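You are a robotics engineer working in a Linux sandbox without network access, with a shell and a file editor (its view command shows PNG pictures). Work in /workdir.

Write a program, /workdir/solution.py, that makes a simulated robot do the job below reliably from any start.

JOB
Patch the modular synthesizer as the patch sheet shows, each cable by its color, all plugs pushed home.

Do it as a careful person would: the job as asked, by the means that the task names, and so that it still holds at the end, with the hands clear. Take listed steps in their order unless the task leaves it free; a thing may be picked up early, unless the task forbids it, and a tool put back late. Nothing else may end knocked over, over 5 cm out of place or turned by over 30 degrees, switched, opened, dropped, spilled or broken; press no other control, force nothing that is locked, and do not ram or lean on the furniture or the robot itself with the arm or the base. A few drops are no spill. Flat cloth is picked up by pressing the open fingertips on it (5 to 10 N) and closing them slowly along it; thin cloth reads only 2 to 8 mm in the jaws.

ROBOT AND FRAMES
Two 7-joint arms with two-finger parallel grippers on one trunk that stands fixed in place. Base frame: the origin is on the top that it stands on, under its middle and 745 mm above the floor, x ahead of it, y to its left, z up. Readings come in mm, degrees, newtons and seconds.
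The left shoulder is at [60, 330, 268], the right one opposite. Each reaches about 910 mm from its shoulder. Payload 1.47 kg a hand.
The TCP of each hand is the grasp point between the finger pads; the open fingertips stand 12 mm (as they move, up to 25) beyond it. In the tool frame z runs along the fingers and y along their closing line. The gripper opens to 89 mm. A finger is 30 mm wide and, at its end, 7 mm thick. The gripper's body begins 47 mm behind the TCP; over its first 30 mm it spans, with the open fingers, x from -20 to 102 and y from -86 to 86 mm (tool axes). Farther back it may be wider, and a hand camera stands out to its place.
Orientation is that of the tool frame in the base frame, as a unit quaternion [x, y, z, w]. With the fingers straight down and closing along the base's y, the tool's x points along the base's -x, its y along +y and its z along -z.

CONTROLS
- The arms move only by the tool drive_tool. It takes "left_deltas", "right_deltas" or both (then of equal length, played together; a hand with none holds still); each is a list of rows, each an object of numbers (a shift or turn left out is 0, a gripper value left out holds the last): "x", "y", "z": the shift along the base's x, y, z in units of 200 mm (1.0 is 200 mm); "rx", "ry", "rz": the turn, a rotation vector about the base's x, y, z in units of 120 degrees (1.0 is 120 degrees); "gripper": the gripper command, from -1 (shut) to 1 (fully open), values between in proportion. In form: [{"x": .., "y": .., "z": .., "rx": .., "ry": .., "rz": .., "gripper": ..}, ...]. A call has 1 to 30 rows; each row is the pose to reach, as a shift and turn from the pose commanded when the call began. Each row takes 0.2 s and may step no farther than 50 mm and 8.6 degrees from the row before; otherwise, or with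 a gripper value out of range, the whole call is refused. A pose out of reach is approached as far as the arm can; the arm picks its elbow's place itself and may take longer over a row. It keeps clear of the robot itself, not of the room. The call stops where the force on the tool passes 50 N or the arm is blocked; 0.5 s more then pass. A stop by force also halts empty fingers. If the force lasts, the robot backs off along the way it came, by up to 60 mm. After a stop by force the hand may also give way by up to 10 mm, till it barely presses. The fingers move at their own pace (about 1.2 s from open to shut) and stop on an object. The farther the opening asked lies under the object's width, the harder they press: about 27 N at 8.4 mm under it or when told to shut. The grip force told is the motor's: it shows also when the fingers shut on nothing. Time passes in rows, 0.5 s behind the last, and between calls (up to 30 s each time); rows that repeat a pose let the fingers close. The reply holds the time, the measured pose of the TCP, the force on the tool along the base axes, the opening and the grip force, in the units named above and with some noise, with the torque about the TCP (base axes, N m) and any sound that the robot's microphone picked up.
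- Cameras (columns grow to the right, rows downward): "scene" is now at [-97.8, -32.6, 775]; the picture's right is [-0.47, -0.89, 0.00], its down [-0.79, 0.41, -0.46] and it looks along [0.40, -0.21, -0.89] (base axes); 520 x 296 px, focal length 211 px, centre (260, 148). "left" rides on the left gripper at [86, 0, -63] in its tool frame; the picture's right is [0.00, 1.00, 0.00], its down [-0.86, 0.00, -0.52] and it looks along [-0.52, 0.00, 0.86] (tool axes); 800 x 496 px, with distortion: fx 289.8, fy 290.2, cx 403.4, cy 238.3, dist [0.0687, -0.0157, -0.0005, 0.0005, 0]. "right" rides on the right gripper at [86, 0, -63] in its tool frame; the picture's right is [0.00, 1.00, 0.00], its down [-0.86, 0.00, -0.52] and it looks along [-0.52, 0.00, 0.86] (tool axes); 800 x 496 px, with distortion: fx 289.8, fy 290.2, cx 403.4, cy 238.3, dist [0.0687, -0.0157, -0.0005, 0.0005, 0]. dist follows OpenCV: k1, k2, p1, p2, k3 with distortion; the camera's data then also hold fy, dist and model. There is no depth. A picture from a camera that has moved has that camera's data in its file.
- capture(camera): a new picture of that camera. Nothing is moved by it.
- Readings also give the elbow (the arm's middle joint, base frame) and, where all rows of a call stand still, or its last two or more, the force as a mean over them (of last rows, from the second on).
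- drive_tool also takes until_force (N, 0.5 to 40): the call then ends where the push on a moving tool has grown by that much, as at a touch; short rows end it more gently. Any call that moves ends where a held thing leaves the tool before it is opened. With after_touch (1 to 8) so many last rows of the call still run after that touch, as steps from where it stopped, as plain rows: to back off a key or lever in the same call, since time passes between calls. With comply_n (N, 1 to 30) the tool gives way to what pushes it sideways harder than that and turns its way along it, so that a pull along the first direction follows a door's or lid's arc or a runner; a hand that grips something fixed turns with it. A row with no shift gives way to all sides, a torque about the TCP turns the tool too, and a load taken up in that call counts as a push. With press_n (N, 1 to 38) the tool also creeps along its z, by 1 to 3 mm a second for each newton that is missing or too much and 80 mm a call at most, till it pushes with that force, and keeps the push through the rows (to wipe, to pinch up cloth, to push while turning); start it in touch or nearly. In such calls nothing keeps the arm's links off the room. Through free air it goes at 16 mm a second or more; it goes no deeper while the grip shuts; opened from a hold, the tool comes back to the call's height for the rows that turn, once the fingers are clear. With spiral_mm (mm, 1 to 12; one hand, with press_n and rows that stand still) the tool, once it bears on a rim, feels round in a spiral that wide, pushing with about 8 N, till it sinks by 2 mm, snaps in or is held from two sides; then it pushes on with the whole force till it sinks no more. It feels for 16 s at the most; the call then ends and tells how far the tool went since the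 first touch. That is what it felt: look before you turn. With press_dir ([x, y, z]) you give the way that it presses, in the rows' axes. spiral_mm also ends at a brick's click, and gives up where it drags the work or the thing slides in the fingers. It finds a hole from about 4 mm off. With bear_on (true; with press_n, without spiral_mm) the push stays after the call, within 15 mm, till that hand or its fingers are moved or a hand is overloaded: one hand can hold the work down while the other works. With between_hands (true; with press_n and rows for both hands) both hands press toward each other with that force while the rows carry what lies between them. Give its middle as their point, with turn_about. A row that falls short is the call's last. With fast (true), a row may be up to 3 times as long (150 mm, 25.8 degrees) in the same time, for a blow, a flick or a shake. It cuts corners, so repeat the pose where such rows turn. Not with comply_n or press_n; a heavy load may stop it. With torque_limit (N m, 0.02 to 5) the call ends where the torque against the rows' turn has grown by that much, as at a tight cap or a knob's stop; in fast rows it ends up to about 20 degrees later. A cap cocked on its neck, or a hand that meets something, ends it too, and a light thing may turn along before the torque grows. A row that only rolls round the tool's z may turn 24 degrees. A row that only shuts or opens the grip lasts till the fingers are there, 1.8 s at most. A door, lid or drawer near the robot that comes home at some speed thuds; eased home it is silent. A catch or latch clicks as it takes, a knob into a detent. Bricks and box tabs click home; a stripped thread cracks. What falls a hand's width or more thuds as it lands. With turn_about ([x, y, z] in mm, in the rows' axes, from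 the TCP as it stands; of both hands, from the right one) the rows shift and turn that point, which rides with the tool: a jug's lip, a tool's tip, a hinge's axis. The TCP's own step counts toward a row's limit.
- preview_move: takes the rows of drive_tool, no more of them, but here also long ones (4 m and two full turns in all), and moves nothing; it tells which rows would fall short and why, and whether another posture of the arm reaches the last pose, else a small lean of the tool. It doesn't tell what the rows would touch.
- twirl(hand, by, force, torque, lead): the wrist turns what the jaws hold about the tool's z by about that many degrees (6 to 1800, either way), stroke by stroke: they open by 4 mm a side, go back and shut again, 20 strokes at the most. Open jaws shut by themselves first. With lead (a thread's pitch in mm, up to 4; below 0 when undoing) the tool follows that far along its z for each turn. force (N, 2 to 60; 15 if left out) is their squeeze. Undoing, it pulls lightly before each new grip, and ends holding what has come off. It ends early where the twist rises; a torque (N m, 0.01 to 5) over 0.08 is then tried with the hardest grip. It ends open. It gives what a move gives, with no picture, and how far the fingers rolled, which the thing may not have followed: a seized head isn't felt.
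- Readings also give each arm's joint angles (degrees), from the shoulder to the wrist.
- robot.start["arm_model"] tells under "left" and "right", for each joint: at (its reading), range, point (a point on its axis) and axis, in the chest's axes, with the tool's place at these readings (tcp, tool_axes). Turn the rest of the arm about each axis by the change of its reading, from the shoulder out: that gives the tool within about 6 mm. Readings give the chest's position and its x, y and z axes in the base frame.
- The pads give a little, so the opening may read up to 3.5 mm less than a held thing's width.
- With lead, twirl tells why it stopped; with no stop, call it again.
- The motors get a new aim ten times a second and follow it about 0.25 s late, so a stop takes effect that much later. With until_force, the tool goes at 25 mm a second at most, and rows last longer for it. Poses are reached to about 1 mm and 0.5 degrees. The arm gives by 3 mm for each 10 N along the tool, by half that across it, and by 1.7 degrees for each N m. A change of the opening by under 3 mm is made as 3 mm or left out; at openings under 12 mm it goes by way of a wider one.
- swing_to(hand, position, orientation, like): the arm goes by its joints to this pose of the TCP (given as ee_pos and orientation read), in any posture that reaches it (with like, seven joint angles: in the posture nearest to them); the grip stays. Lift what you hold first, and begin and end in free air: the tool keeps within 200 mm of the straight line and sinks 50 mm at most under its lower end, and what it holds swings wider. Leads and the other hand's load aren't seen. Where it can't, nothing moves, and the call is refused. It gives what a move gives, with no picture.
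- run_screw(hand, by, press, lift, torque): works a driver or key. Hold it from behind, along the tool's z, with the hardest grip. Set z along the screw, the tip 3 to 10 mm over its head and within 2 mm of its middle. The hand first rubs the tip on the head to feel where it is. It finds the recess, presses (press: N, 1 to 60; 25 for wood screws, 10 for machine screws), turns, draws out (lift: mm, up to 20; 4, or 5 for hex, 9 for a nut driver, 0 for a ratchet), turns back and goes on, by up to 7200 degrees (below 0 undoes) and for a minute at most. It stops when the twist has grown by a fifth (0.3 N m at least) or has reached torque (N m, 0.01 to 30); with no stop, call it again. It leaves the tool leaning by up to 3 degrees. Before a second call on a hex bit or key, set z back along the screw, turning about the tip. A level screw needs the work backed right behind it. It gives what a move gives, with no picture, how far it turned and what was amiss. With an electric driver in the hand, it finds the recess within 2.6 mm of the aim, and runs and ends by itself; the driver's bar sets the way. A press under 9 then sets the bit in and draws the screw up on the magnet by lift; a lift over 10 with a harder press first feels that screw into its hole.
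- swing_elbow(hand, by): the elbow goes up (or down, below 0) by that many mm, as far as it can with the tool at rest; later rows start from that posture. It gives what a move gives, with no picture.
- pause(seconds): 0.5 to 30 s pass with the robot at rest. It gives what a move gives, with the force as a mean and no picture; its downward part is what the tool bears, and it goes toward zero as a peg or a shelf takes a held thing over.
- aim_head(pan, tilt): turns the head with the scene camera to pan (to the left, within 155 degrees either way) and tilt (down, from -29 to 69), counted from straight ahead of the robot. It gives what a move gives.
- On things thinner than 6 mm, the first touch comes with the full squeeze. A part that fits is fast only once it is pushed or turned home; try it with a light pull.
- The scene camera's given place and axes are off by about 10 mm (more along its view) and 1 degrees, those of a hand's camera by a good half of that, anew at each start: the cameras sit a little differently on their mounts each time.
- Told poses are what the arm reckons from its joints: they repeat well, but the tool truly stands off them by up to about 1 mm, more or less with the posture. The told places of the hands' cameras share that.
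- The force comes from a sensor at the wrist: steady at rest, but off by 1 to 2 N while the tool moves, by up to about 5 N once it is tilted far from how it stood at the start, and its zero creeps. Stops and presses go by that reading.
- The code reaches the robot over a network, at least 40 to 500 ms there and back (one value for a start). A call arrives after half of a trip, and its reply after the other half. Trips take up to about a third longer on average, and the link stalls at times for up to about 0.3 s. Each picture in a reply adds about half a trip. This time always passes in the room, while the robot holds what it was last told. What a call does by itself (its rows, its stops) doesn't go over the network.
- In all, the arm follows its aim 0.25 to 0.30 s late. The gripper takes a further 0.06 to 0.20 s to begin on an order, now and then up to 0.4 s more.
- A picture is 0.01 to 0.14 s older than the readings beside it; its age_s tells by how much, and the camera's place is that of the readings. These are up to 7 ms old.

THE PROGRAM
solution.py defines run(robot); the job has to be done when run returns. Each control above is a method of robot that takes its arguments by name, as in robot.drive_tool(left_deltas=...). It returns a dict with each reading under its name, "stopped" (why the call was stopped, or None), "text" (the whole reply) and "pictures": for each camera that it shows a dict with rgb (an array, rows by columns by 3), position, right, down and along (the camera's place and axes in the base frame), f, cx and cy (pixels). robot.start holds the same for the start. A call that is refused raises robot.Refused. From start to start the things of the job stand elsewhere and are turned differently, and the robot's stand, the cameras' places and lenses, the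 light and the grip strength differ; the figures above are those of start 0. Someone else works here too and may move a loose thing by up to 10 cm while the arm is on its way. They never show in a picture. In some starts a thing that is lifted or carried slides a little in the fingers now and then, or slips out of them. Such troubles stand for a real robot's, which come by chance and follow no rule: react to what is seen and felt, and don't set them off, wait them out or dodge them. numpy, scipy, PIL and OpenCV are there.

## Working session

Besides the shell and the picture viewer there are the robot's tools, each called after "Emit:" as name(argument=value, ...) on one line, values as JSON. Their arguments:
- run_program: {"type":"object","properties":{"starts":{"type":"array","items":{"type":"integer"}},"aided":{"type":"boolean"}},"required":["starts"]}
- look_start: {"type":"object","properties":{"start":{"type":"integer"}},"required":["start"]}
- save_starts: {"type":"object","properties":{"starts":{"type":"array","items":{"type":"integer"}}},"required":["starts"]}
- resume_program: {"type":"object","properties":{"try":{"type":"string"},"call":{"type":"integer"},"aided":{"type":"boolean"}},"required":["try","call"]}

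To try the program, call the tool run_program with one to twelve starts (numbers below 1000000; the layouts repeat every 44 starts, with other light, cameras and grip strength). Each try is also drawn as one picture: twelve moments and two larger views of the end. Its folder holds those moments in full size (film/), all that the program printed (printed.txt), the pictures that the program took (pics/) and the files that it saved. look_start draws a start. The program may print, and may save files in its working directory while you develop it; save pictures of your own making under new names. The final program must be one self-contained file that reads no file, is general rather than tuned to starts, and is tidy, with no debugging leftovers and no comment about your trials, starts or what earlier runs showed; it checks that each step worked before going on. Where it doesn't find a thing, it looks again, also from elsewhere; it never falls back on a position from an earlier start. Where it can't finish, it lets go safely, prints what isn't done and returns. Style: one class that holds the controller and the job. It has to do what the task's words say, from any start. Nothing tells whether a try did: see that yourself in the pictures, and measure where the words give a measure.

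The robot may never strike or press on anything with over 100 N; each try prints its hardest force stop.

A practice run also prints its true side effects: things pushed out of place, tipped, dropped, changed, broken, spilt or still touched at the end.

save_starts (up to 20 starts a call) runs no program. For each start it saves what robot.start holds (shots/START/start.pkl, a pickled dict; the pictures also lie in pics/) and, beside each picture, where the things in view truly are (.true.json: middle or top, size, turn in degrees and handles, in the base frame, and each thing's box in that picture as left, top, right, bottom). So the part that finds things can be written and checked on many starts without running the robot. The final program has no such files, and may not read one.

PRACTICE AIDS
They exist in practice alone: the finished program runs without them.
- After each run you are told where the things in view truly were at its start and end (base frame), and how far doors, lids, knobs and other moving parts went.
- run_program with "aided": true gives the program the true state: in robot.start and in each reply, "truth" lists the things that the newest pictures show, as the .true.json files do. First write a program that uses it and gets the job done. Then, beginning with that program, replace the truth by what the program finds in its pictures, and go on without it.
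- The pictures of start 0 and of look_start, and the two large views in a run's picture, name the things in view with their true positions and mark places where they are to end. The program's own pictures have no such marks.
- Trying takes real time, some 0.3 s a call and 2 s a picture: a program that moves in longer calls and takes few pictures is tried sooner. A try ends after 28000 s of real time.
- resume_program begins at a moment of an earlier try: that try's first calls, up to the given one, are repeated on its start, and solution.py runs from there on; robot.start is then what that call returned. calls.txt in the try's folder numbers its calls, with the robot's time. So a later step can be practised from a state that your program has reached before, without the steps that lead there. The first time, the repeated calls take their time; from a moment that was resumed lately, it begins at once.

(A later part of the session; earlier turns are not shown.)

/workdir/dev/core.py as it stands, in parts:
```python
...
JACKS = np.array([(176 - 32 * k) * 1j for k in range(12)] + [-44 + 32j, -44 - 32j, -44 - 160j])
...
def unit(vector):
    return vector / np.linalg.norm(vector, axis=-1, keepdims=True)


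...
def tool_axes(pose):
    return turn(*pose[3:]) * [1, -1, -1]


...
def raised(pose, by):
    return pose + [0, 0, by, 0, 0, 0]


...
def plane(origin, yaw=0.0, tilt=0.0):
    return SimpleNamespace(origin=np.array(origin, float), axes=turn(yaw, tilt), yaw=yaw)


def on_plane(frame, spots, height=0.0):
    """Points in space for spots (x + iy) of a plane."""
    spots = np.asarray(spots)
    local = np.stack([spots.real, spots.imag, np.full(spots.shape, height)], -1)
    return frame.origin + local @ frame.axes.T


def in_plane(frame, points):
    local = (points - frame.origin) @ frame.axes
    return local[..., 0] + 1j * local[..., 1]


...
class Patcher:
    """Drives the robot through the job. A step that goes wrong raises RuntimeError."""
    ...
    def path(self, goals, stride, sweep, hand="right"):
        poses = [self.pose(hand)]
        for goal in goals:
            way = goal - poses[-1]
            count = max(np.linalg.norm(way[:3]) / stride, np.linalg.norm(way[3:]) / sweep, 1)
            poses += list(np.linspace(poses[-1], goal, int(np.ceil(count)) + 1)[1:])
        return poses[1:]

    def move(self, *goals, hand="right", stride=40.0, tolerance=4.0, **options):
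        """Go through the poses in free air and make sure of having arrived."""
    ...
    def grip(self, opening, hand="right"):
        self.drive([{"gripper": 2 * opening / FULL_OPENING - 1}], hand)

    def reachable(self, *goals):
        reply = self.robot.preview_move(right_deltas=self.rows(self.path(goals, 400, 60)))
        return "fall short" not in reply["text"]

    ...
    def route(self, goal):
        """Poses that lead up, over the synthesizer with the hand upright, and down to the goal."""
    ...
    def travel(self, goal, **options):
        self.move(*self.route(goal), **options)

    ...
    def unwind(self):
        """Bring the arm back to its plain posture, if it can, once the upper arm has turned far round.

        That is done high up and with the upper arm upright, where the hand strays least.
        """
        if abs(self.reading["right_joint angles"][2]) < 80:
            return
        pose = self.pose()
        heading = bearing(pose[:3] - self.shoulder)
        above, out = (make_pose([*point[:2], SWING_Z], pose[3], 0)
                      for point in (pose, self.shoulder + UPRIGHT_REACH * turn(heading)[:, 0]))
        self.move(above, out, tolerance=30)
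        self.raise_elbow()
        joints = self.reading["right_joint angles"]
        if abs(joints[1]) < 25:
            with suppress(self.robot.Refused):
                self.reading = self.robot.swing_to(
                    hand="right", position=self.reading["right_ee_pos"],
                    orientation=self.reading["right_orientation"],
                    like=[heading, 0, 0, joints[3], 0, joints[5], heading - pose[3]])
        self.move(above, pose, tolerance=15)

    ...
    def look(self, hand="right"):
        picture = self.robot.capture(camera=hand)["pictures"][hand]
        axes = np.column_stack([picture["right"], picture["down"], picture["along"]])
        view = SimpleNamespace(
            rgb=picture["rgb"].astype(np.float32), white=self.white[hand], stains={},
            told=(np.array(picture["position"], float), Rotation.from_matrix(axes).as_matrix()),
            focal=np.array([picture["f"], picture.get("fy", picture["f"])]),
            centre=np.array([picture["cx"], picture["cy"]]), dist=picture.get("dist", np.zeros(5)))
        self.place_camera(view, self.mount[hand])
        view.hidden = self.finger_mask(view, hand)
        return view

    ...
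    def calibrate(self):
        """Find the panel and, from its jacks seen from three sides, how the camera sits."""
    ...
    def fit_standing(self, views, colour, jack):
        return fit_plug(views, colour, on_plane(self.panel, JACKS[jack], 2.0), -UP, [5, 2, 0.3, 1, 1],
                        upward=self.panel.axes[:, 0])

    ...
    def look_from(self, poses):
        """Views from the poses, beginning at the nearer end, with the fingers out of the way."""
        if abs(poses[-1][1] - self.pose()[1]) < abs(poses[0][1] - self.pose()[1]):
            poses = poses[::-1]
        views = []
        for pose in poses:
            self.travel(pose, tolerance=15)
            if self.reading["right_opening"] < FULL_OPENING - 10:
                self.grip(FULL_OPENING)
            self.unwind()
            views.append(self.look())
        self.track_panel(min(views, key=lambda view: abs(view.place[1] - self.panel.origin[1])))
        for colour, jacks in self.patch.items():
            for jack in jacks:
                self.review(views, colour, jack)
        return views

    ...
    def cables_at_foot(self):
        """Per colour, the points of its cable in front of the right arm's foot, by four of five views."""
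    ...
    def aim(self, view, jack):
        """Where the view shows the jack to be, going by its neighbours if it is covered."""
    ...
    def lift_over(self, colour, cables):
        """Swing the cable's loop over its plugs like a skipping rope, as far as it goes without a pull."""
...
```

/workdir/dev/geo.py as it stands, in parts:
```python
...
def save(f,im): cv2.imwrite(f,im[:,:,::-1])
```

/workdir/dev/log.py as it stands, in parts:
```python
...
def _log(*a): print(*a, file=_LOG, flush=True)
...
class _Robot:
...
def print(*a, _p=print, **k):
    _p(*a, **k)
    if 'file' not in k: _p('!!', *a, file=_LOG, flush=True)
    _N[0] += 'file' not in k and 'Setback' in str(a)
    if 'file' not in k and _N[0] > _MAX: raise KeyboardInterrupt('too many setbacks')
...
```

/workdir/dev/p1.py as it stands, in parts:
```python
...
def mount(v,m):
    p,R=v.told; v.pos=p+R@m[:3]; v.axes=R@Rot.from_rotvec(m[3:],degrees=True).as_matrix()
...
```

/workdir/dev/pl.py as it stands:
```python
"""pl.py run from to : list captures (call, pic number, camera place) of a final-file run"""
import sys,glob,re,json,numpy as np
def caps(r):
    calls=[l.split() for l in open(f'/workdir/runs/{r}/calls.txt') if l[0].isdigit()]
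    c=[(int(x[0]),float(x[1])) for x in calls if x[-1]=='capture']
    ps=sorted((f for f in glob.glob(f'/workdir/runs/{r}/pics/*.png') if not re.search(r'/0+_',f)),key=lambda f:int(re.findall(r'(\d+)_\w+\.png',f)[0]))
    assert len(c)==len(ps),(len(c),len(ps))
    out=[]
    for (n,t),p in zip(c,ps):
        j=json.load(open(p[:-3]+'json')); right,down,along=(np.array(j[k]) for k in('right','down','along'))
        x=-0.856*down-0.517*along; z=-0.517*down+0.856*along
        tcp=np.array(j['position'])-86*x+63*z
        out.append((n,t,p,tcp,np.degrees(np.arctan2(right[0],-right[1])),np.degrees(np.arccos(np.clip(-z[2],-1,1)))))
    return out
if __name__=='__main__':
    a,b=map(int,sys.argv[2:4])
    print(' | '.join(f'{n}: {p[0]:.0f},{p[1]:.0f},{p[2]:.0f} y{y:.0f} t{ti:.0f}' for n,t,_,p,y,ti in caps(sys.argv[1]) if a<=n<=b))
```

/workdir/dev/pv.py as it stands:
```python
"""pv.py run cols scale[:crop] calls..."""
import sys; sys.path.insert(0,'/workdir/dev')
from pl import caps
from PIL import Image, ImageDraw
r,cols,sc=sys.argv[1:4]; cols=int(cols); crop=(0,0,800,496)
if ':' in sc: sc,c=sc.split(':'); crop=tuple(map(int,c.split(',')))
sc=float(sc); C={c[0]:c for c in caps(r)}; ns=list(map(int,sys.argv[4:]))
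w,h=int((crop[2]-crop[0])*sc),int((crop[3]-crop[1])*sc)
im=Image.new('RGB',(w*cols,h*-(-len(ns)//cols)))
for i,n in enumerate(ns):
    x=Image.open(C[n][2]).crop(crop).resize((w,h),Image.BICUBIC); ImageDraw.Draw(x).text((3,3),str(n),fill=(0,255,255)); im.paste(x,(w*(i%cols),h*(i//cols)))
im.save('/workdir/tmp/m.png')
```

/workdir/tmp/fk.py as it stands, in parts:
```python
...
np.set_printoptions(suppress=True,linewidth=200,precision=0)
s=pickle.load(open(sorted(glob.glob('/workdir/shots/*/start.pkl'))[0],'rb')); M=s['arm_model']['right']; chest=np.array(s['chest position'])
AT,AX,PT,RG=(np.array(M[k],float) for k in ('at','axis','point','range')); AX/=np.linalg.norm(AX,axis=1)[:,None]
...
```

View /workdir/tmp/m.png

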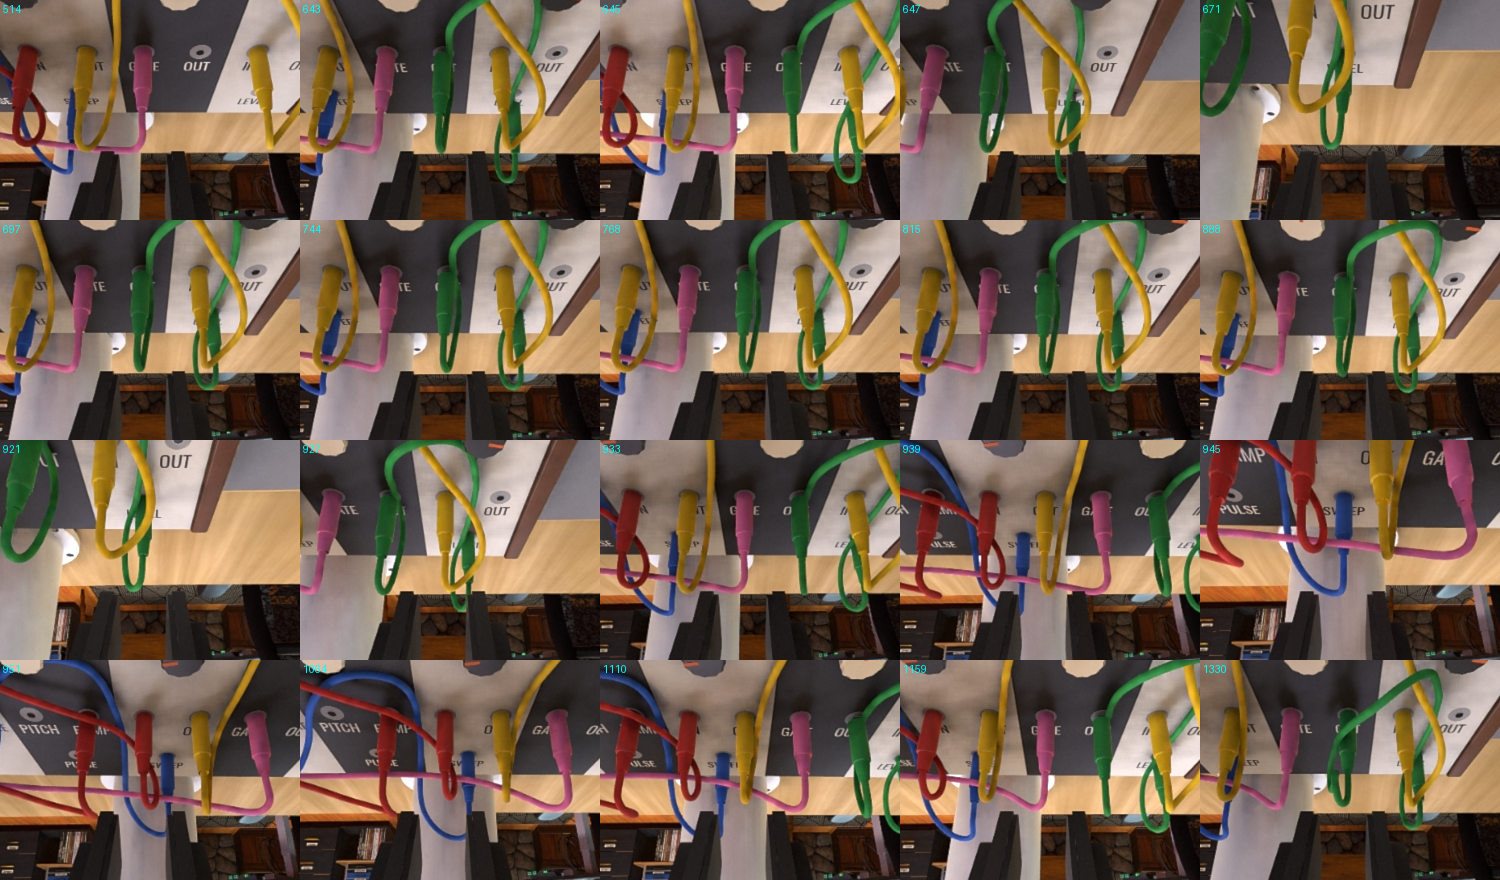

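```bash
cd /workdir; cat > dev/off.py <<'E'
"""Offline replay helpers for final-file runs."""
import sys,json,pickle,glob,numpy as np
sys.path.insert(0,'/workdir/dev')
from pl import caps
import core
from core import *
from PIL import Image
np.set_printoptions(suppress=True,linewidth=200,precision=2)
CAM=np.array([[0,1,0],[-0.857,0,-0.515],[-0.515,0,0.857]]).T
class Fake:
    Refused=KeyError
    def __init__(s,r):
        s.C=[c for c in caps(r) if 'right' in c[2]]; s.i=0
        s.start=pickle.load(open(sorted(glob.glob('/workdir/shots/*/start.pkl'))[0],'rb')); s.opening=88.7
    def capture(s,camera):
        p=s.C[s.i][2]; s.i+=1; j=json.load(open(p[:-3]+'json')); j['rgb']=np.array(Image.open(p).convert('RGB'))
        A=Rotation.from_matrix(np.column_stack([j['right'],j['down'],j['along']])@CAM.T)
        s.p.reading={'right_orientation':A.as_quat(),'right_ee_pos':np.array(j['position'])-A.apply([86,0,-63]),'right_opening':s.opening}
        return {'pictures':{'right':j}}
def load(r):
    f=Fake(r); p=Patcher(f); f.p=p; p.travel=p.move=lambda *a,**k:None
    p.calibrate(); return p
def view_at(p,n,opening=19):
    f=p.robot; f.i=[c[0] for c in f.C].index(n); f.opening=opening; return p.look()
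COL={0:'pink',8:'pink',2:'blue',13:'blue',5:'red',6:'red',7:'yellow',10:'yellow',9:'green',14:'green'}
def seat_views(p):
    """(call, jack, aside) for the seating looks"""
    out=[]
    for n,t,_,tcp,yaw,tilt in p.robot.C:
        if abs(tilt-35)<2 and abs(tcp[2]-150)<2.5:
            s=in_plane(p.panel,tcp)-25
            k=min(((j,a) for j in COL for a in (0,28,-28)),key=lambda x:abs(JACKS[x[0]]+1j*x[1]-s))
            out.append((n,*k))
    return out
if __name__=='__main__':
    p=load(sys.argv[1]); print(p.panel.origin,p.panel.yaw,p.mount['right'])
    for n,j,a in seat_views(p):
        if a and len(sys.argv)<3: continue
        v=view_at(p,n); pl=p.fit_standing([v],COL[j],j); pt=on_plane(p.panel,JACKS[j])
        print(n,j,a,'q %.2f gap %.1f'%(pl.quality,pl.front[2]-pt[2]),'aim',p.aim(v,j)-pt)
E
python3 dev/off.py 034_start41
```

```text
[ 242.77 -311.99   54.48] -1.0923870383709176 [ 4.1   7.15 -4.56 -0.1   0.22  0.16]
117 2 0 q 0.91 gap 0.1 aim [0.01 0.12 0.  ]
137 13 0 q 0.93 gap 0.6 aim [ 0.3  -0.59  0.  ]
238 5 0 q 0.87 gap 0.6 aim [-0.31  0.18  0.  ]
255 6 0 q 0.87 gap 0.7 aim [0.04 0.15 0.  ]
373 7 0 q 0.97 gap 0.1 aim [ 1.   -0.73  0.  ]
396 10 0 q 0.87 gap 0.9 aim [ 0.26 -0.66  0.  ]
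514 8 0 q 0.98 gap 0.6 aim [-0.07 -0.53  0.  ]
534 0 0 q 0.90 gap 0.8 aim [-0.2  0.3  0. ]
643 9 0 q 0.90 gap 2.8 aim [ 0.19 -0.58  0.  ]
671 14 0 q 0.32 gap -0.5 aim [-0.13 -0.22  0.  ]
697 9 0 q 0.85 gap 2.9 aim [-0.01 -0.87  0.  ]
701 10 0 q 0.82 gap 0.1 aim [-0.36 -0.41  0.  ]
744 9 0 q 0.63 gap 2.3 aim [-0.18 -3.11  0.  ]
768 9 0 q 0.62 gap 2.3 aim [-0.11 -3.4   0.  ]
772 10 0 q 0.83 gap 0.3 aim [-0.37 -2.5   0.  ]
815 9 0 q 0.70 gap 4.3 aim [-2.48 -2.39  0.  ]
819 10 0 q 0.82 gap 2.4 aim [-3.1  -1.98  0.  ]
888 9 0 q 0.82 gap 6.0 aim [-4.3  -1.64  0.  ]
913 9 0 q 0.85 gap 6.0 aim [-4.06 -1.71  0.  ]
917 10 0 q 0.72 gap 2.6 aim [-5.55 -0.93  0.  ]
921 14 0 q 0.31 gap 1.8 aim [-5.55 -0.76  0.  ]
927 10 0 q 0.68 gap 0.0 aim [-5.58 -0.91  0.  ]
933 8 0 q 0.95 gap 3.3 aim [-3.45 -1.97  0.  ]
939 7 0 q 0.90 gap 2.8 aim [-3.   -1.21  0.  ]
945 13 0 q 0.75 gap 2.9 aim [-3.4 -1.3  0. ]
951 6 0 q 0.87 gap 2.7 aim [-2.66 -1.02  0.  ]
957 5 0 q 0.85 gap 2.0 aim [-2.07 -1.18  0.  ]
961 2 0 q 0.84 gap 1.1 aim [-1.54 -0.74  0.  ]
963 0 0 q 0.89 gap 1.1 aim [-1.47 -0.76  0.  ]
1012 13 0 q 0.70 gap 3.0 aim [-3.38 -0.75  0.  ]
1039 6 0 q 0.85 gap 3.1 aim [-3.4  -1.06  0.  ]
1043 7 0 q 0.82 gap 3.4 aim [-3.07 -1.31  0.  ]
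1064 6 0 q 0.87 gap 3.0 aim [-2.92 -0.93  0.  ]
1082 7 0 q 0.82 gap 3.9 aim [-3.48 -1.    0.  ]
1086 8 0 q 0.95 gap 3.5 aim [-3.79 -1.13  0.  ]
1110 7 0 q 0.86 gap 4.1 aim [-3.46 -0.62  0.  ]
1130 8 0 q 0.94 gap 3.3 aim [-3.18 -1.33  0.  ]
1159 8 0 q 0.92 gap 3.5 aim [-3.41 -1.4   0.  ]
1182 14 0 q 0.43 gap 3.6 aim [-5.77 -0.6   0.  ]
1302 9 0 q 0.73 gap 2.8 aim [-3.37 -3.14  0.  ]
1330 9 0 q 0.73 gap 2.7 aim [-3.36 -3.04  0.  ]
1334 14 0 q 0.40 gap 3.5 aim [-4.22 -2.95  0.  ]
1340 10 0 q 0.71 gap 1.0 aim [-4.31 -3.12  0.  ]
1346 9 0 q 0.73 gap 2.7 aim [-3.22 -3.    0.  ]
1352 8 0 q 0.94 gap 2.4 aim [-2.78 -3.09  0.  ]
1356 9 0 q 0.74 gap 2.7 aim [-3.42 -2.86  0.  ]
1358 7 0 q 0.76 gap 3.0 aim [-1.99 -3.13  0.  ]
1362 8 0 q 0.95 gap 2.2 aim [-1.95 -3.58  0.  ]
1364 13 0 q 0.71 gap 2.2 aim [-2.19 -3.18  0.  ]
1370 6 0 q 0.87 gap 2.0 aim [-1.95 -2.37  0.  ]
1374 7 0 q 0.81 gap 2.6 aim [-1.85 -2.8   0.  ]
1376 5 0 q 0.87 gap -0.9 aim [-1.95 -2.4   0.  ]
1378 2 0 q 0.81 gap 1.2 aim [-1.61 -2.61  0.  ]
1380 0 0 q 0.88 gap 1.2 aim [-1.31 -2.63  0.  ]
1419 7 0 q 0.81 gap 2.6 aim [-2.09 -3.01  0.  ]
1423 8 0 q 0.94 gap 2.5 aim [-2.2  -3.32  0.  ]
1447 7 0 q 0.78 gap 3.1 aim [-2.15 -2.67  0.  ]
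1470 8 0 q 0.95 gap 2.6 aim [-2.19 -3.08  0.  ]
1494 8 0 q 0.95 gap 2.7 aim [-2.44 -2.83  0.  ]
1520 9 0 q 0.70 gap 3.1 aim [-3.88 -2.96  0.  ]
1524 10 0 q 0.85 gap 3.3 aim [-4.65 -2.7   0.  ]
1549 9 0 q 0.70 gap 1.9 aim [-2.17 -2.35  0.  ]
1555 14 0 q 0.36 gap 1.4 aim [-4.36 -2.75  0.  ]
1561 10 0 q 0.82 gap 3.1 aim [-4.51 -2.35  0.  ]
1563 9 0 q 0.68 gap 3.0 aim [-3.51 -2.55  0.  ]
1567 8 0 q 0.96 gap 2.7 aim [-2.98 -2.91  0.  ]
1569 7 0 q 0.81 gap 2.9 aim [-2.08 -2.61  0.  ]
1571 13 0 q 0.71 gap 2.6 aim [-2.92 -2.73  0.  ]
1577 6 0 q 0.84 gap 2.2 aim [-1.94 -1.88  0.  ]
1579 5 0 q 0.86 gap -0.8 aim [-1.99 -2.39  0.  ]
1581 2 0 q 0.83 gap 1.1 aim [-1.48 -2.56  0.  ]
1583 0 0 q 0.89 gap 1.6 aim [-1.82 -2.48  0.  ]
```

```bash
cd /workdir; python3 dev/off.py 034_start42 | head -40; python3 dev/pl.py 034_start42 540 900; echo; python3 dev/pl.py 034_start43 560 800; python3 dev/off.py 033_start35 | head -12
```

```text
[ 247.96 -295.5    54.46] -2.791852618841084 [-7.88 -0.09  4.72 -0.56  0.01 -0.08]
119 2 0 q 0.89 gap 0.6 aim [-0.64  0.25  0.  ]
139 13 0 q 0.92 gap 0.8 aim [-0.58  0.32  0.  ]
244 5 0 q 0.85 gap -0.8 aim [-0.49  0.43  0.  ]
264 6 0 q 0.83 gap 1.0 aim [-0.66  0.08  0.  ]
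379 7 0 q 0.95 gap 0.8 aim [ 0.25 -0.2   0.  ]
399 10 0 q 0.87 gap 1.2 aim [-1.15  0.19  0.  ]
497 8 0 q 0.96 gap 1.1 aim [-0.2   0.06  0.  ]
514 0 0 q 0.92 gap 0.5 aim [-0.66  0.13  0.  ]
629 14 0 q 0.37 gap -1.1 aim [-1.44  0.51  0.  ]
653 14 0 q 0.38 gap -0.8 aim [-1.32  0.46  0.  ]
700 14 0 q 0.80 gap 3.2 aim [0. 0. 0.]
728 14 0 q 0.41 gap 3.4 aim [0. 0. 0.]
754 9 0 q 0.72 gap -1.2 aim [-1.64  0.47  0.  ]
758 14 0 q 0.40 gap 3.8 aim [0. 0. 0.]
764 10 0 q 0.76 gap 0.8 aim [-1.86  0.41  0.  ]
766 9 0 q 0.71 gap -1.3 aim [-1.83  0.83  0.  ]
770 8 0 q 0.90 gap 3.0 aim [-1.17  0.45  0.  ]
776 7 0 q 0.90 gap 2.0 aim [-1.06  0.42  0.  ]
782 13 0 q 0.87 gap 2.1 aim [-2.01  1.19  0.  ]
788 6 0 q 0.81 gap 2.2 aim [-2.18  0.93  0.  ]
794 5 0 q 0.82 gap -1.6 aim [-2.11  0.98  0.  ]
796 2 0 q 0.81 gap 1.3 aim [-1.43  1.2   0.  ]
798 0 0 q 0.93 gap 0.5 aim [-0.65  0.99  0.  ]
851 13 0 q 0.69 gap 2.3 aim [-2.15  1.18  0.  ]
876 6 0 q 0.83 gap 2.4 aim [-2.3   0.83  0.  ]
904 6 0 q 0.81 gap 2.1 aim [-2.03  1.16  0.  ]
925 7 0 q 0.90 gap 2.3 aim [-1.38 -0.16  0.  ]
952 7 0 q 0.88 gap 2.3 aim [-1.78 -0.19  0.  ]
974 8 0 q 0.96 gap 3.0 aim [-1.91  0.36  0.  ]
1002 8 0 q 0.96 gap 2.9 aim [-1.63 -0.15  0.  ]
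1004 14 0 q 0.45 gap 3.3 aim [-4.22  1.02  0.  ]
1010 10 0 q 0.75 gap 2.2 aim [-3.39  1.09  0.  ]
1016 9 0 q 0.74 gap -0.9 aim [-3.2  0.4  0. ]
1020 8 0 q 0.95 gap 3.1 aim [-2.21 -0.06  0.  ]
1026 7 0 q 0.87 gap 2.3 aim [-1.69 -0.2   0.  ]
1030 13 0 q 0.70 gap 2.5 aim [-2.31  0.96  0.  ]
1036 6 0 q 0.83 gap 2.2 aim [-1.82  0.86  0.  ]
1042 5 0 q 0.86 gap 1.6 aim [-2.35  1.08  0.  ]
1044 2 0 q 0.83 gap 1.4 aim [-1.78  0.72  0.  ]
551: 203,-482,154 y-33 t18 | 553: 208,-474,145 y-33 t12 | 555: 217,-458,133 y-33 t24 | 557: 213,-465,124 y-33 t30 | 570: 278,-536,186 y-0 t0 | 572: 244,-602,201 y0 t0 | 574: 280,-666,186 y0 t0 | 579: 196,-585,71 y-158 t60 | 590: 266,-388,154 y-3 t18 | 592: 264,-398,144 y-3 t12 | 594: 263,-416,134 y-3 t25 | 596: 265,-409,123 y-3 t30 | 629: 220,-454,150 y-3 t35 | 631: 221,-426,151 y-3 t35 | 633: 219,-483,150 y-3 t35 | 653: 220,-454,150 y-3 t35 | 655: 221,-426,150 y-3 t35 | 657: 219,-482,151 y-3 t35 | 667: 206,-473,158 y-3 t18 | 669: 206,-464,148 y-3 t12 | 671: 207,-446,136 y-3 t24 | 673: 207,-454,127 y-3 t30 | 700: 220,-454,150 y-3 t35 | 702: 222,-426,151 y-3 t35 | 704: 219,-483,150 y-3 t35 | 728: 220,-454,150 y-3 t35 | 730: 222,-426,150 y-2 t35 | 732: 218,-482,150 y-3 t35 | 754: 266,-408,150 y-3 t36 | 756: 268,-381,151 y-2 t35 | 758: 220,-454,150 y-3 t35 | 760: 221,-426,150 y-3 t35 | 762: 219,-482,151 y-3 t35 | 764: 266,-440,151 y-3 t35 | 766: 266,-408,150 y-3 t35 | 768: 267,-381,151 y-3 t35 | 770: 269,-376,150 y-3 t35 | 772: 270,-348,150 y-3 t35 | 774: 267,-405,150 y-3 t35 | 776: 270,-344,150 y-3 t35 | 778: 271,-317,151 y-3 t35 | 780: 268,-373,150 y-3 t35 | 782: 227,-325,150 y-3 t35 | 784: 228,-298,150 y-3 t35 | 786: 225,-353,150 y-3 t35 | 788: 272,-313,151 y-3 t35 | 790: 272,-285,150 y-3 t35 | 792: 269,-341,149 y-3 t35 | 794: 273,-279,151 y-3 t35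 | 796: 277,-184,150 y-3 t35 | 798: 281,-121,150 y-3 t35 | 801: 239,-269,221 y90 t0 | 803: 240,-270,221 y45 t0 | 805: 239,-330,221 y0 t1 | 807: 239,-390,221 y-45 t0 | 809: 239,-390,220 y-90 t0 | 811: 279,-548,270 y-0 t0 | 813: 287,-296,272 y-0 t0 | 815: 300,-27,272 y-0 t0 | 851: 227,-327,150 y-3 t35 | 853: 228,-298,150 y-3 t35 | 855: 225,-355,150 y-3 t35 | 876: 272,-312,151 y-3 t35 | 878: 272,-285,149 y-3 t35 | 880: 270,-341,151 y-3 t35

561: 215,-450,124 y-31 t30 | 574: 279,-520,185 y-0 t0 | 576: 245,-583,201 y-0 t0 | 578: 279,-649,186 y-0 t0 | 583: 217,-588,72 y-125 t50 | 594: 265,-371,152 y-1 t18 | 596: 265,-381,143 y-2 t12 | 598: 265,-399,132 y-1 t24 | 600: 265,-391,121 y-1 t30 | 624: 264,-392,150 y-1 t35 | 645: 220,-438,151 y-1 t35 | 647: 221,-438,150 y-2 t35 | 649: 264,-424,150 y-2 t35 | 651: 265,-391,150 y-1 t35 | 653: 266,-359,151 y-2 t35 | 655: 268,-327,150 y-2 t35 | 657: 222,-310,150 y-1 t35 | 659: 268,-295,150 y-1 t35 | 661: 268,-264,150 y-1 t35 | 663: 269,-235,150 y-1 t35 | 665: 271,-167,151 y-1 t35 | 667: 272,-104,150 y-2 t35 | 670: 239,-271,221 y90 t0 | 672: 239,-270,221 y45 t1 | 674: 239,-331,221 y-0 t0 | 676: 239,-390,221 y-45 t0 | 678: 240,-391,221 y-90 t0 | 687: 239,-391,221 y-90 t0 | 689: 239,-391,221 y-45 t0 | 691: 239,-331,221 y-0 t0 | 693: 239,-270,220 y45 t0 | 695: 239,-271,220 y90 t0 | 705: 240,-391,221 y-90 t0 | 707: 239,-391,221 y-45 t0 | 709: 239,-331,221 y-1 t1 | 711: 239,-270,221 y45 t1 | 713: 238,-271,221 y90 t0 | 726: 239,-391,220 y-90 t0 | 728: 239,-391,221 y-45 t0 | 730: 240,-331,221 y-0 t0 | 732: 239,-271,221 y45 t0 | 734: 239,-271,221 y90 t0 | 748: 279,-530,270 y0 t0 | 750: 284,-280,271 y-0 t1 | 752: 289,-10,271 y0 t0 | 754: 220,-439,151 y-2 t35 | 756: 266,-423,150 y-1 t35 | 758: 265,-391,150 y-1 t35 | 760: 267,-359,150 y-2 t35 | 762: 267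,-328,150 y-1 t35 | 764: 223,-311,150 y-1 t35 | 766: 268,-295,150 y-1 t35 | 768: 268,-263,151 y-1 t35 | 770: 269,-235,150 y-1 t35 | 772: 271,-167,150 y-1 t35 | 774: 272,-104,150 y-1 t35 | 776: 239,-271,220 y90 t0 | 778: 239,-271,221 y45 t0 | 780: 240,-330,220 y0 t1 | 782: 240,-391,221 y-45 t0 | 784: 239,-391,221 y-90 t0 | 786: 279,-529,271 y-0 t1 | 788: 282,-279,271 y-0 t0 | 790: 289,-10,270 y0 t0
[ 252.64 -289.67   54.85] 2.9914778712374415 [-5.81 -4.84  0.19 -0.04  0.78  0.61]
117 13 0 q 0.90 gap 0.4 aim [ 0.36 -0.78  0.  ]
135 2 0 q 0.88 gap 0.3 aim [-0.46  0.05  0.  ]
252 6 0 q 0.95 gap -0.2 aim [ 0.37 -0.21  0.  ]
274 5 0 q 0.72 gap 2.2 aim [ 0.12 -0.15  0.  ]
302 5 0 q 0.83 gap 2.6 aim [-0.44 -0.45  0.  ]
347 5 0 q 0.90 gap 1.0 aim [-0.78 -0.18  0.  ]
451 7 0 q 0.74 gap 0.6 aim [-0.6  -0.25  0.  ]
473 10 0 q 0.84 gap 0.5 aim [-0.86 -0.27  0.  ]
574 8 0 q 0.93 gap 1.0 aim [-1.19 -0.55  0.  ]
591 0 0 q 0.94 gap 1.1 aim [-1.63 -0.18  0.  ]
693 9 0 q 0.79 gap 1.2 aim [ 0.68 -1.09  0.  ]
```

```bash
cd /workdir; python3 dev/pv.py 034_start42 5 1.0:250,110,550,330 557 629 631 633 653 673 700 702 728 758; cp tmp/m.png tmp/m1.png;  python3 dev/pv.py 034_start41 3 3.0:340,130,500,250 616 643 645 717 888 1330; cp tmp/m.png tmp/m2.png; python3 - <<'E'
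from PIL import Image
a,b=Image.open('/workdir/tmp/m1.png'),Image.open('/workdir/tmp/m2.png')
im=Image.new('RGB',(1500,a.height+b.height)); im.paste(a,(0,0)); im.paste(b,(0,a.height)); im.save('/workdir/tmp/m.png')
E
```

```text
(no output)
```

View /workdir/tmp/m.png

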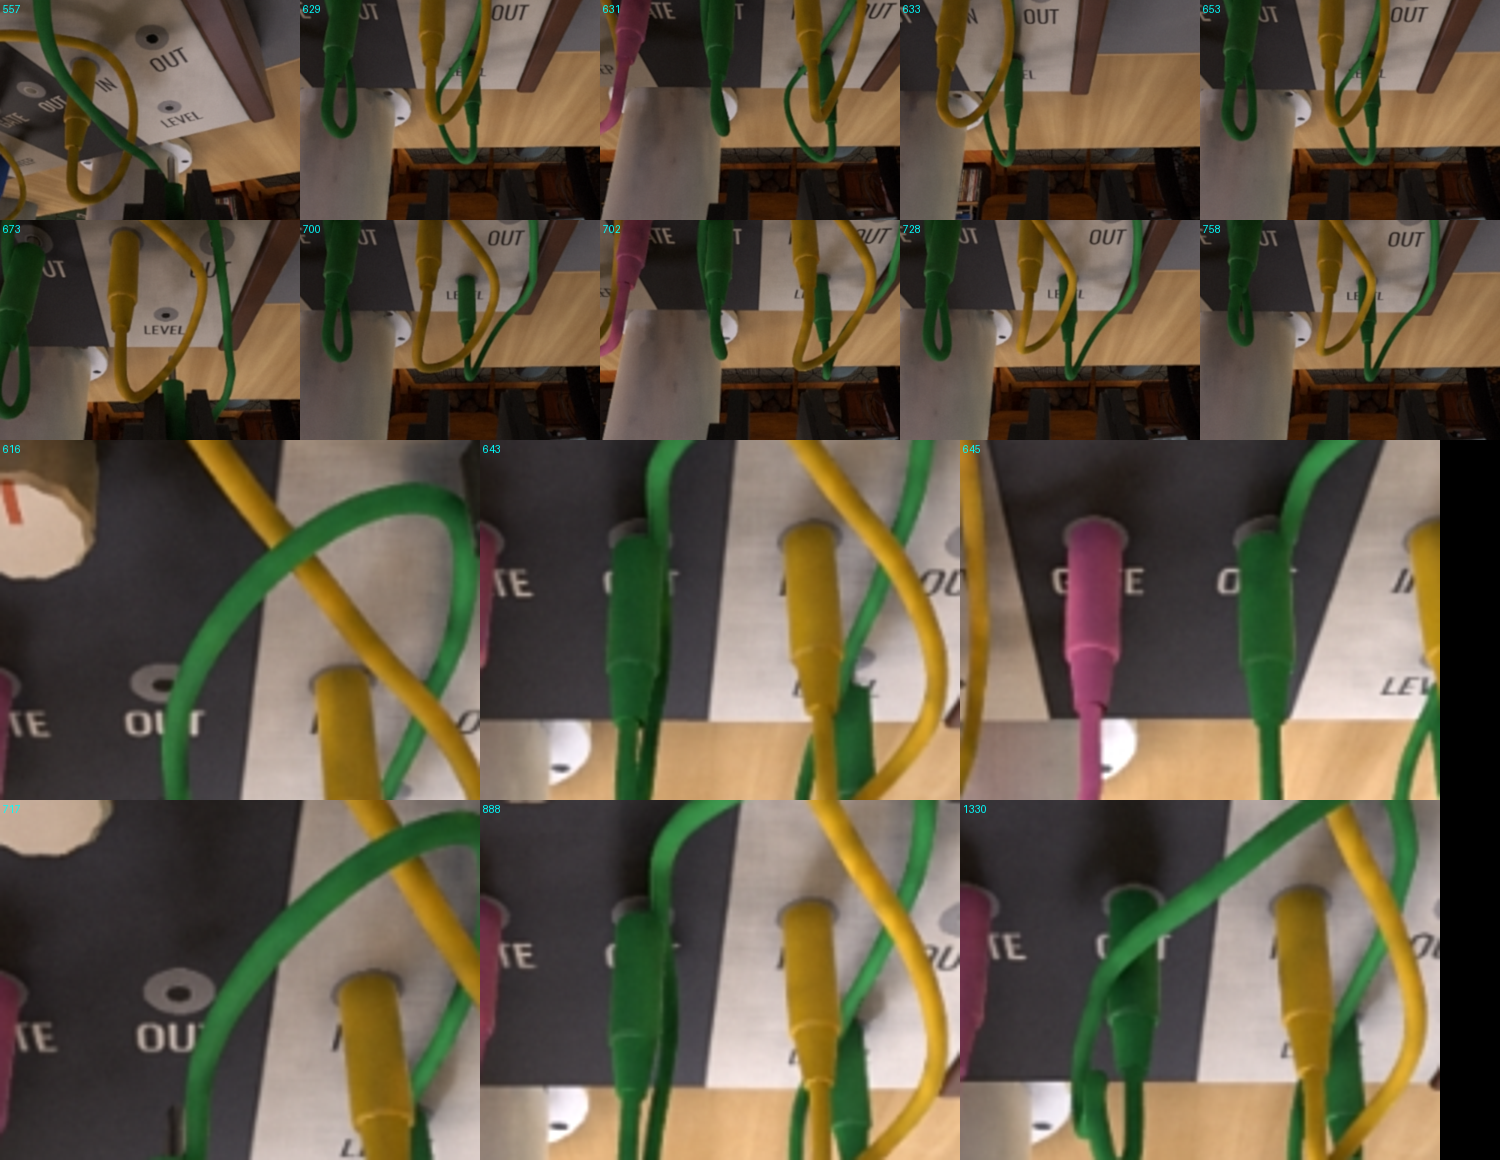

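```bash
cd /workdir; cat > tmp/stuck.py <<'E'
import sys; sys.path.insert(0,'/workdir/dev')
from off import *
for r,sets in (('034_start40',[(702,704,706,708,710)]),('034_start43',[(670,672,674,676,678),(687,689,691,693,695),(705,707,709,711,713),(726,728,730,732,734),(776,778,780,782,784)])):
    p=load(r); p.sheet=plane([580,-250,156]); p.patch={'pink':[0,8],'blue':[2,13],'red':[5,6],'yellow':[7,10],'green':[9,14]}; p.plugged=dict(COL)
    for ns in sets:
        vs=[view_at(p,n,88.7) for n in ns]; p.look_from=lambda poses:vs
        cables=p.cables_at_foot()
        near={c:(int((d<90).sum()),int(np.sort(d)[10])) for c,q in cables.items() if len(d:=np.linalg.norm((q-p.shoulder)[:,:2],axis=1))>10}
        print(r,ns[0],near)
        stray=[c for c in near if near[c][0]>10]
        if stray:
            p.reachable=lambda *g:True; p.grip=lambda *a:None
            def mv(*g,**k):
                print('  goal',g[0], 'r',np.linalg.norm((g[0][:3]-p.shoulder)[:2])); raise RuntimeError
            p.move=mv
            with suppress(RuntimeError): p.lift_over(stray[0],cables)
E
python3 tmp/stuck.py; sed -n 679,747p runs/034_start43/calls.txt | awk '{printf "%s %s %s | ", $1,$2,substr($4,1,4)} NR%10==0{print ""}'; python3 dev/pv.py 034_start43 4 0.75:150,60,650,400 674 691 709 730 678 687 705 726; cp tmp/m.png tmp/m1.png; python3 dev/pv.py 034_start40 4 0.75:150,60,650,400 704 706 708 710; python3 - <<'E'
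from PIL import Image
a,b=Image.open('/workdir/tmp/m1.png'),Image.open('/workdir/tmp/m.png')
im=Image.new('RGB',(1500,a.height+b.height)); im.paste(a,(0,0)); im.paste(b,(0,a.height)); im.save('/workdir/tmp/m.png')
E
```

```text
034_start40 702 {'pink': (0, 157), 'blue': (0, 125), 'red': (0, 176), 'yellow': (0, 166), 'green': (84, 82)}
  goal [ 152.58 -340.39  110.12  -20.     30.      0.  ] r 93.15952002602155
034_start43 670 {'pink': (0, 144), 'blue': (0, 134), 'red': (0, 167), 'yellow': (0, 138), 'green': (160, 70)}
  goal [ 151.   -358.    130.12    0.     30.      0.  ] r 95.2102935611481
034_start43 687 {'pink': (0, 144), 'blue': (0, 134), 'red': (0, 167), 'yellow': (0, 136), 'green': (148, 70)}
  goal [ 163.   -360.    130.12    0.     30.      0.  ] r 107.28000745712129
034_start43 705 {'pink': (0, 144), 'blue': (0, 134), 'red': (0, 167), 'yellow': (0, 138), 'green': (165, 69)}
  goal [ 134.58 -384.39  150.12  -20.     30.      0.  ] r 92.30697719744306
034_start43 726 {'pink': (0, 144), 'blue': (0, 134), 'red': (0, 167), 'yellow': (0, 136), 'green': (144, 69)}
  goal [ 177.   -366.    128.12    0.     30.      0.  ] r 122.41323457861898
034_start43 776 {'pink': (0, 144), 'blue': (0, 134), 'red': (0, 168), 'yellow': (0, 138), 'green': (0, 104)}
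679 1368.5 prev | 680 1370.6 driv | 681 1375.4 driv | 682 1378.3 driv | 683 1379.7 driv | 684 1381.0 driv | 685 1386.4 driv | 686 1388.5 driv | 687 1389.0 capt | 688 1391.9 driv | 
689 1392.4 capt | 690 1395.2 driv | 691 1395.6 capt | 692 1398.6 driv | 693 1399.0 capt | 694 1401.8 driv | 695 1402.2 capt | 696 1404.9 prev | 697 1407.1 driv | 698 1412.6 driv | 
699 1414.4 driv | 700 1417.1 driv | 701 1418.4 driv | 702 1419.6 driv | 703 1423.5 driv | 704 1425.7 driv | 705 1426.1 capt | 706 1428.9 driv | 707 1429.3 capt | 708 1432.1 driv | 
709 1432.6 capt | 710 1435.6 driv | 711 1436.0 capt | 712 1438.8 driv | 713 1439.2 capt | 714 1442.2 prev | 715 1442.6 prev | 716 1443.1 prev | 717 1445.0 driv | 718 1450.5 driv | 
719 1451.7 driv | 720 1454.6 driv | 721 1456.4 driv | 722 1457.9 driv | 723 1459.1 driv | 724 1463.7 driv | 725 1465.8 driv | 726 1466.2 capt | 727 1469.0 driv | 728 1469.5 capt | 
729 1472.4 driv | 730 1472.9 capt | 731 1475.8 driv | 732 1476.3 capt | 733 1479.1 driv | 734 1479.5 capt | 735 1482.2 prev | 736 1484.4 driv | 737 1489.3 driv | 738 1492.4 driv | 
739 1494.4 driv | 740 1499.7 driv | 741 1504.3 driv | 742 1505.8 driv | 743 1507.6 driv | 744 1508.8 driv | 745 1509.9 driv | 746 1512.2 driv | 747 1514.4 driv | 
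```

View /workdir/tmp/m.png

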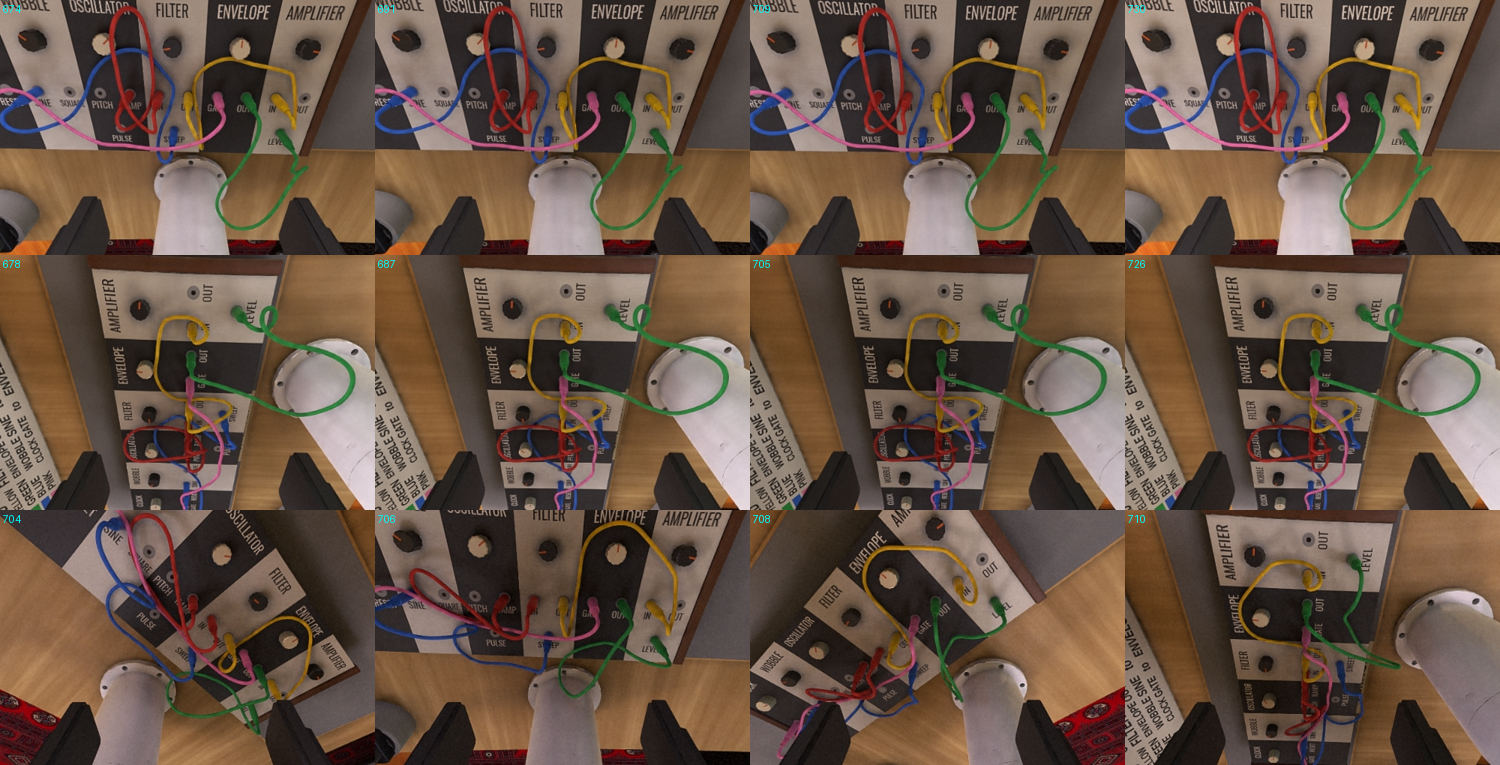

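```bash
cd /workdir; cat > tmp/body_foot.py <<'E'

def run(robot):
    p = Patcher(_Robot(robot))
    P = make_pose
    p.move(P([*p.pose("left")[:2], 380], -180, 0), hand="left")
    p.move(P([330, 400, 400], -100, 0), hand="left", tolerance=40)
    p.travel(P([275, -400, 230], -90, 0)); p.move(P([300, -300, 230], 0, 0))
    def go(*g, **k):
        try: p.move(*g, **k); return True
        except RuntimeError as e: _log('  FAIL r=%.0f' % np.linalg.norm((p.pose()[:3] - p.shoulder)[:2]), p.reading['text'][-260:].replace('\n', ' | ') if not hasattr(p, 'told') else ''); p.told = 1
    p.grip(30)
    for goal in ([152.6, -340.4, 110, -20, 30, 0], [151, -358, 130, 0, 30, 0], [160, -330, 100, 0, 30, 0], [165, -300, 130, 20, 30, 0], [175, -330, 110, -40, 30, 0], [175, -350, 140, 40, 30, 0], [178, -330, 150, 0, 30, 0]):
        goal = np.array(goal, float); _log('> goal', goal)
        p.travel(P([240, -390, 220], -90, 0))
        _log('  preview', p.reachable(*p.route(goal)))
        go(*p.route(goal - [*(55 * tool_axes(goal)[:, 2]), 0, 0, 0]))
        go(goal, stride=6, tolerance=8, until_force=5)
        pose = p.pose()
        _log('  up', p.reachable(raised(pose, 60)))
        if not go(P([*pose[:2], 185], *pose[3:5]), tolerance=20):
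            pose = p.pose(); out = (pose[:3] - p.shoulder)[:2]
            _log('  diagonal')
            if not go(P([*(p.shoulder[:2] + 170 * unit(out)), max(185, pose[2])], *pose[3:5]), tolerance=20):
                _log('  level'); pose = p.pose()
                go(P([*(p.shoulder[:2] + 170 * unit(out)), pose[2]], *pose[3:5]), tolerance=20)
E
cat dev/core.py dev/log.py tmp/body_foot.py > solution.py
```

```text
(no output)
```

Emit:
run_program(starts=[40], aided=true)

```text
start 40: the program ran to its end; ended at 111 s after 50 calls; force stops 0; side effects: none; picture: runs/035_start40/film.png
truly, at the start (base frame, mm): red synth cable middle [324.0, 42.0, 11.0]; red synth plug middle [216.0, 66.0, 14.0], turned -93.0 degrees; red synth plug middle [214.0, 32.0, 14.0], turned -93.0 degrees; yellow synth cable middle [290.0, -549.0, 11.0]; yellow synth plug middle [182.0, -525.0, 14.0], turned -93.0 degrees; yellow synth plug middle [180.0, -559.0, 14.0], turned -93.0 degrees; green synth cable middle [328.0, 110.0, 11.0]; green synth plug middle [220.0, 134.0, 14.0], turned -93.0 degrees; green synth plug middle [218.0, 100.0, 14.0], turned -93.0 degrees; blue synth cable middle [285.0, -617.0, 11.0]; blue synth plug middle [178.0, -593.0, 14.0], turned -93.0 degrees; blue synth plug middle [176.0, -627.0, 14.0], turned -93.0 degrees; pink synth cable middle [320.0, -26.0, 11.0]; pink synth plug middle [212.0, -2.0, 14.0], turned -93.0 degrees; pink synth plug middle [210.0, -36.0, 14.0], turned -93.0 degrees; modular synthesizer middle [260.0, -284.0, 38.0], turned -93.0 degrees
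truly, at the end (base frame, mm): red synth cable middle [324.0, 42.0, 11.0]; red synth plug middle [216.0, 66.0, 14.0], turned -93.0 degrees; red synth plug middle [214.0, 32.0, 14.0], turned -93.0 degrees; yellow synth cable middle [290.0, -549.0, 11.0]; yellow synth plug middle [182.0, -525.0, 14.0], turned -93.0 degrees; yellow synth plug middle [180.0, -559.0, 14.0], turned -93.0 degrees; green synth cable middle [328.0, 110.0, 11.0]; green synth plug middle [220.0, 134.0, 14.0], turned -93.0 degrees; green synth plug middle [218.0, 100.0, 14.0], turned -93.0 degrees; blue synth cable middle [285.0, -617.0, 11.0]; blue synth plug middle [178.0, -593.0, 14.0], turned -93.0 degrees; pink synth cable middle [320.0, -26.0, 11.0]; pink synth plug middle [212.0, -2.0, 14.0], turned -93.0 degrees; pink synth plug middle [210.0, -36.0, 14.0], turned -93.0 degrees; modular synthesizer middle [260.0, -284.0, 38.0], turned -93.0 degrees; synth kit board middle [287.0, -253.0, 5.0], turned -93.0 degrees
```

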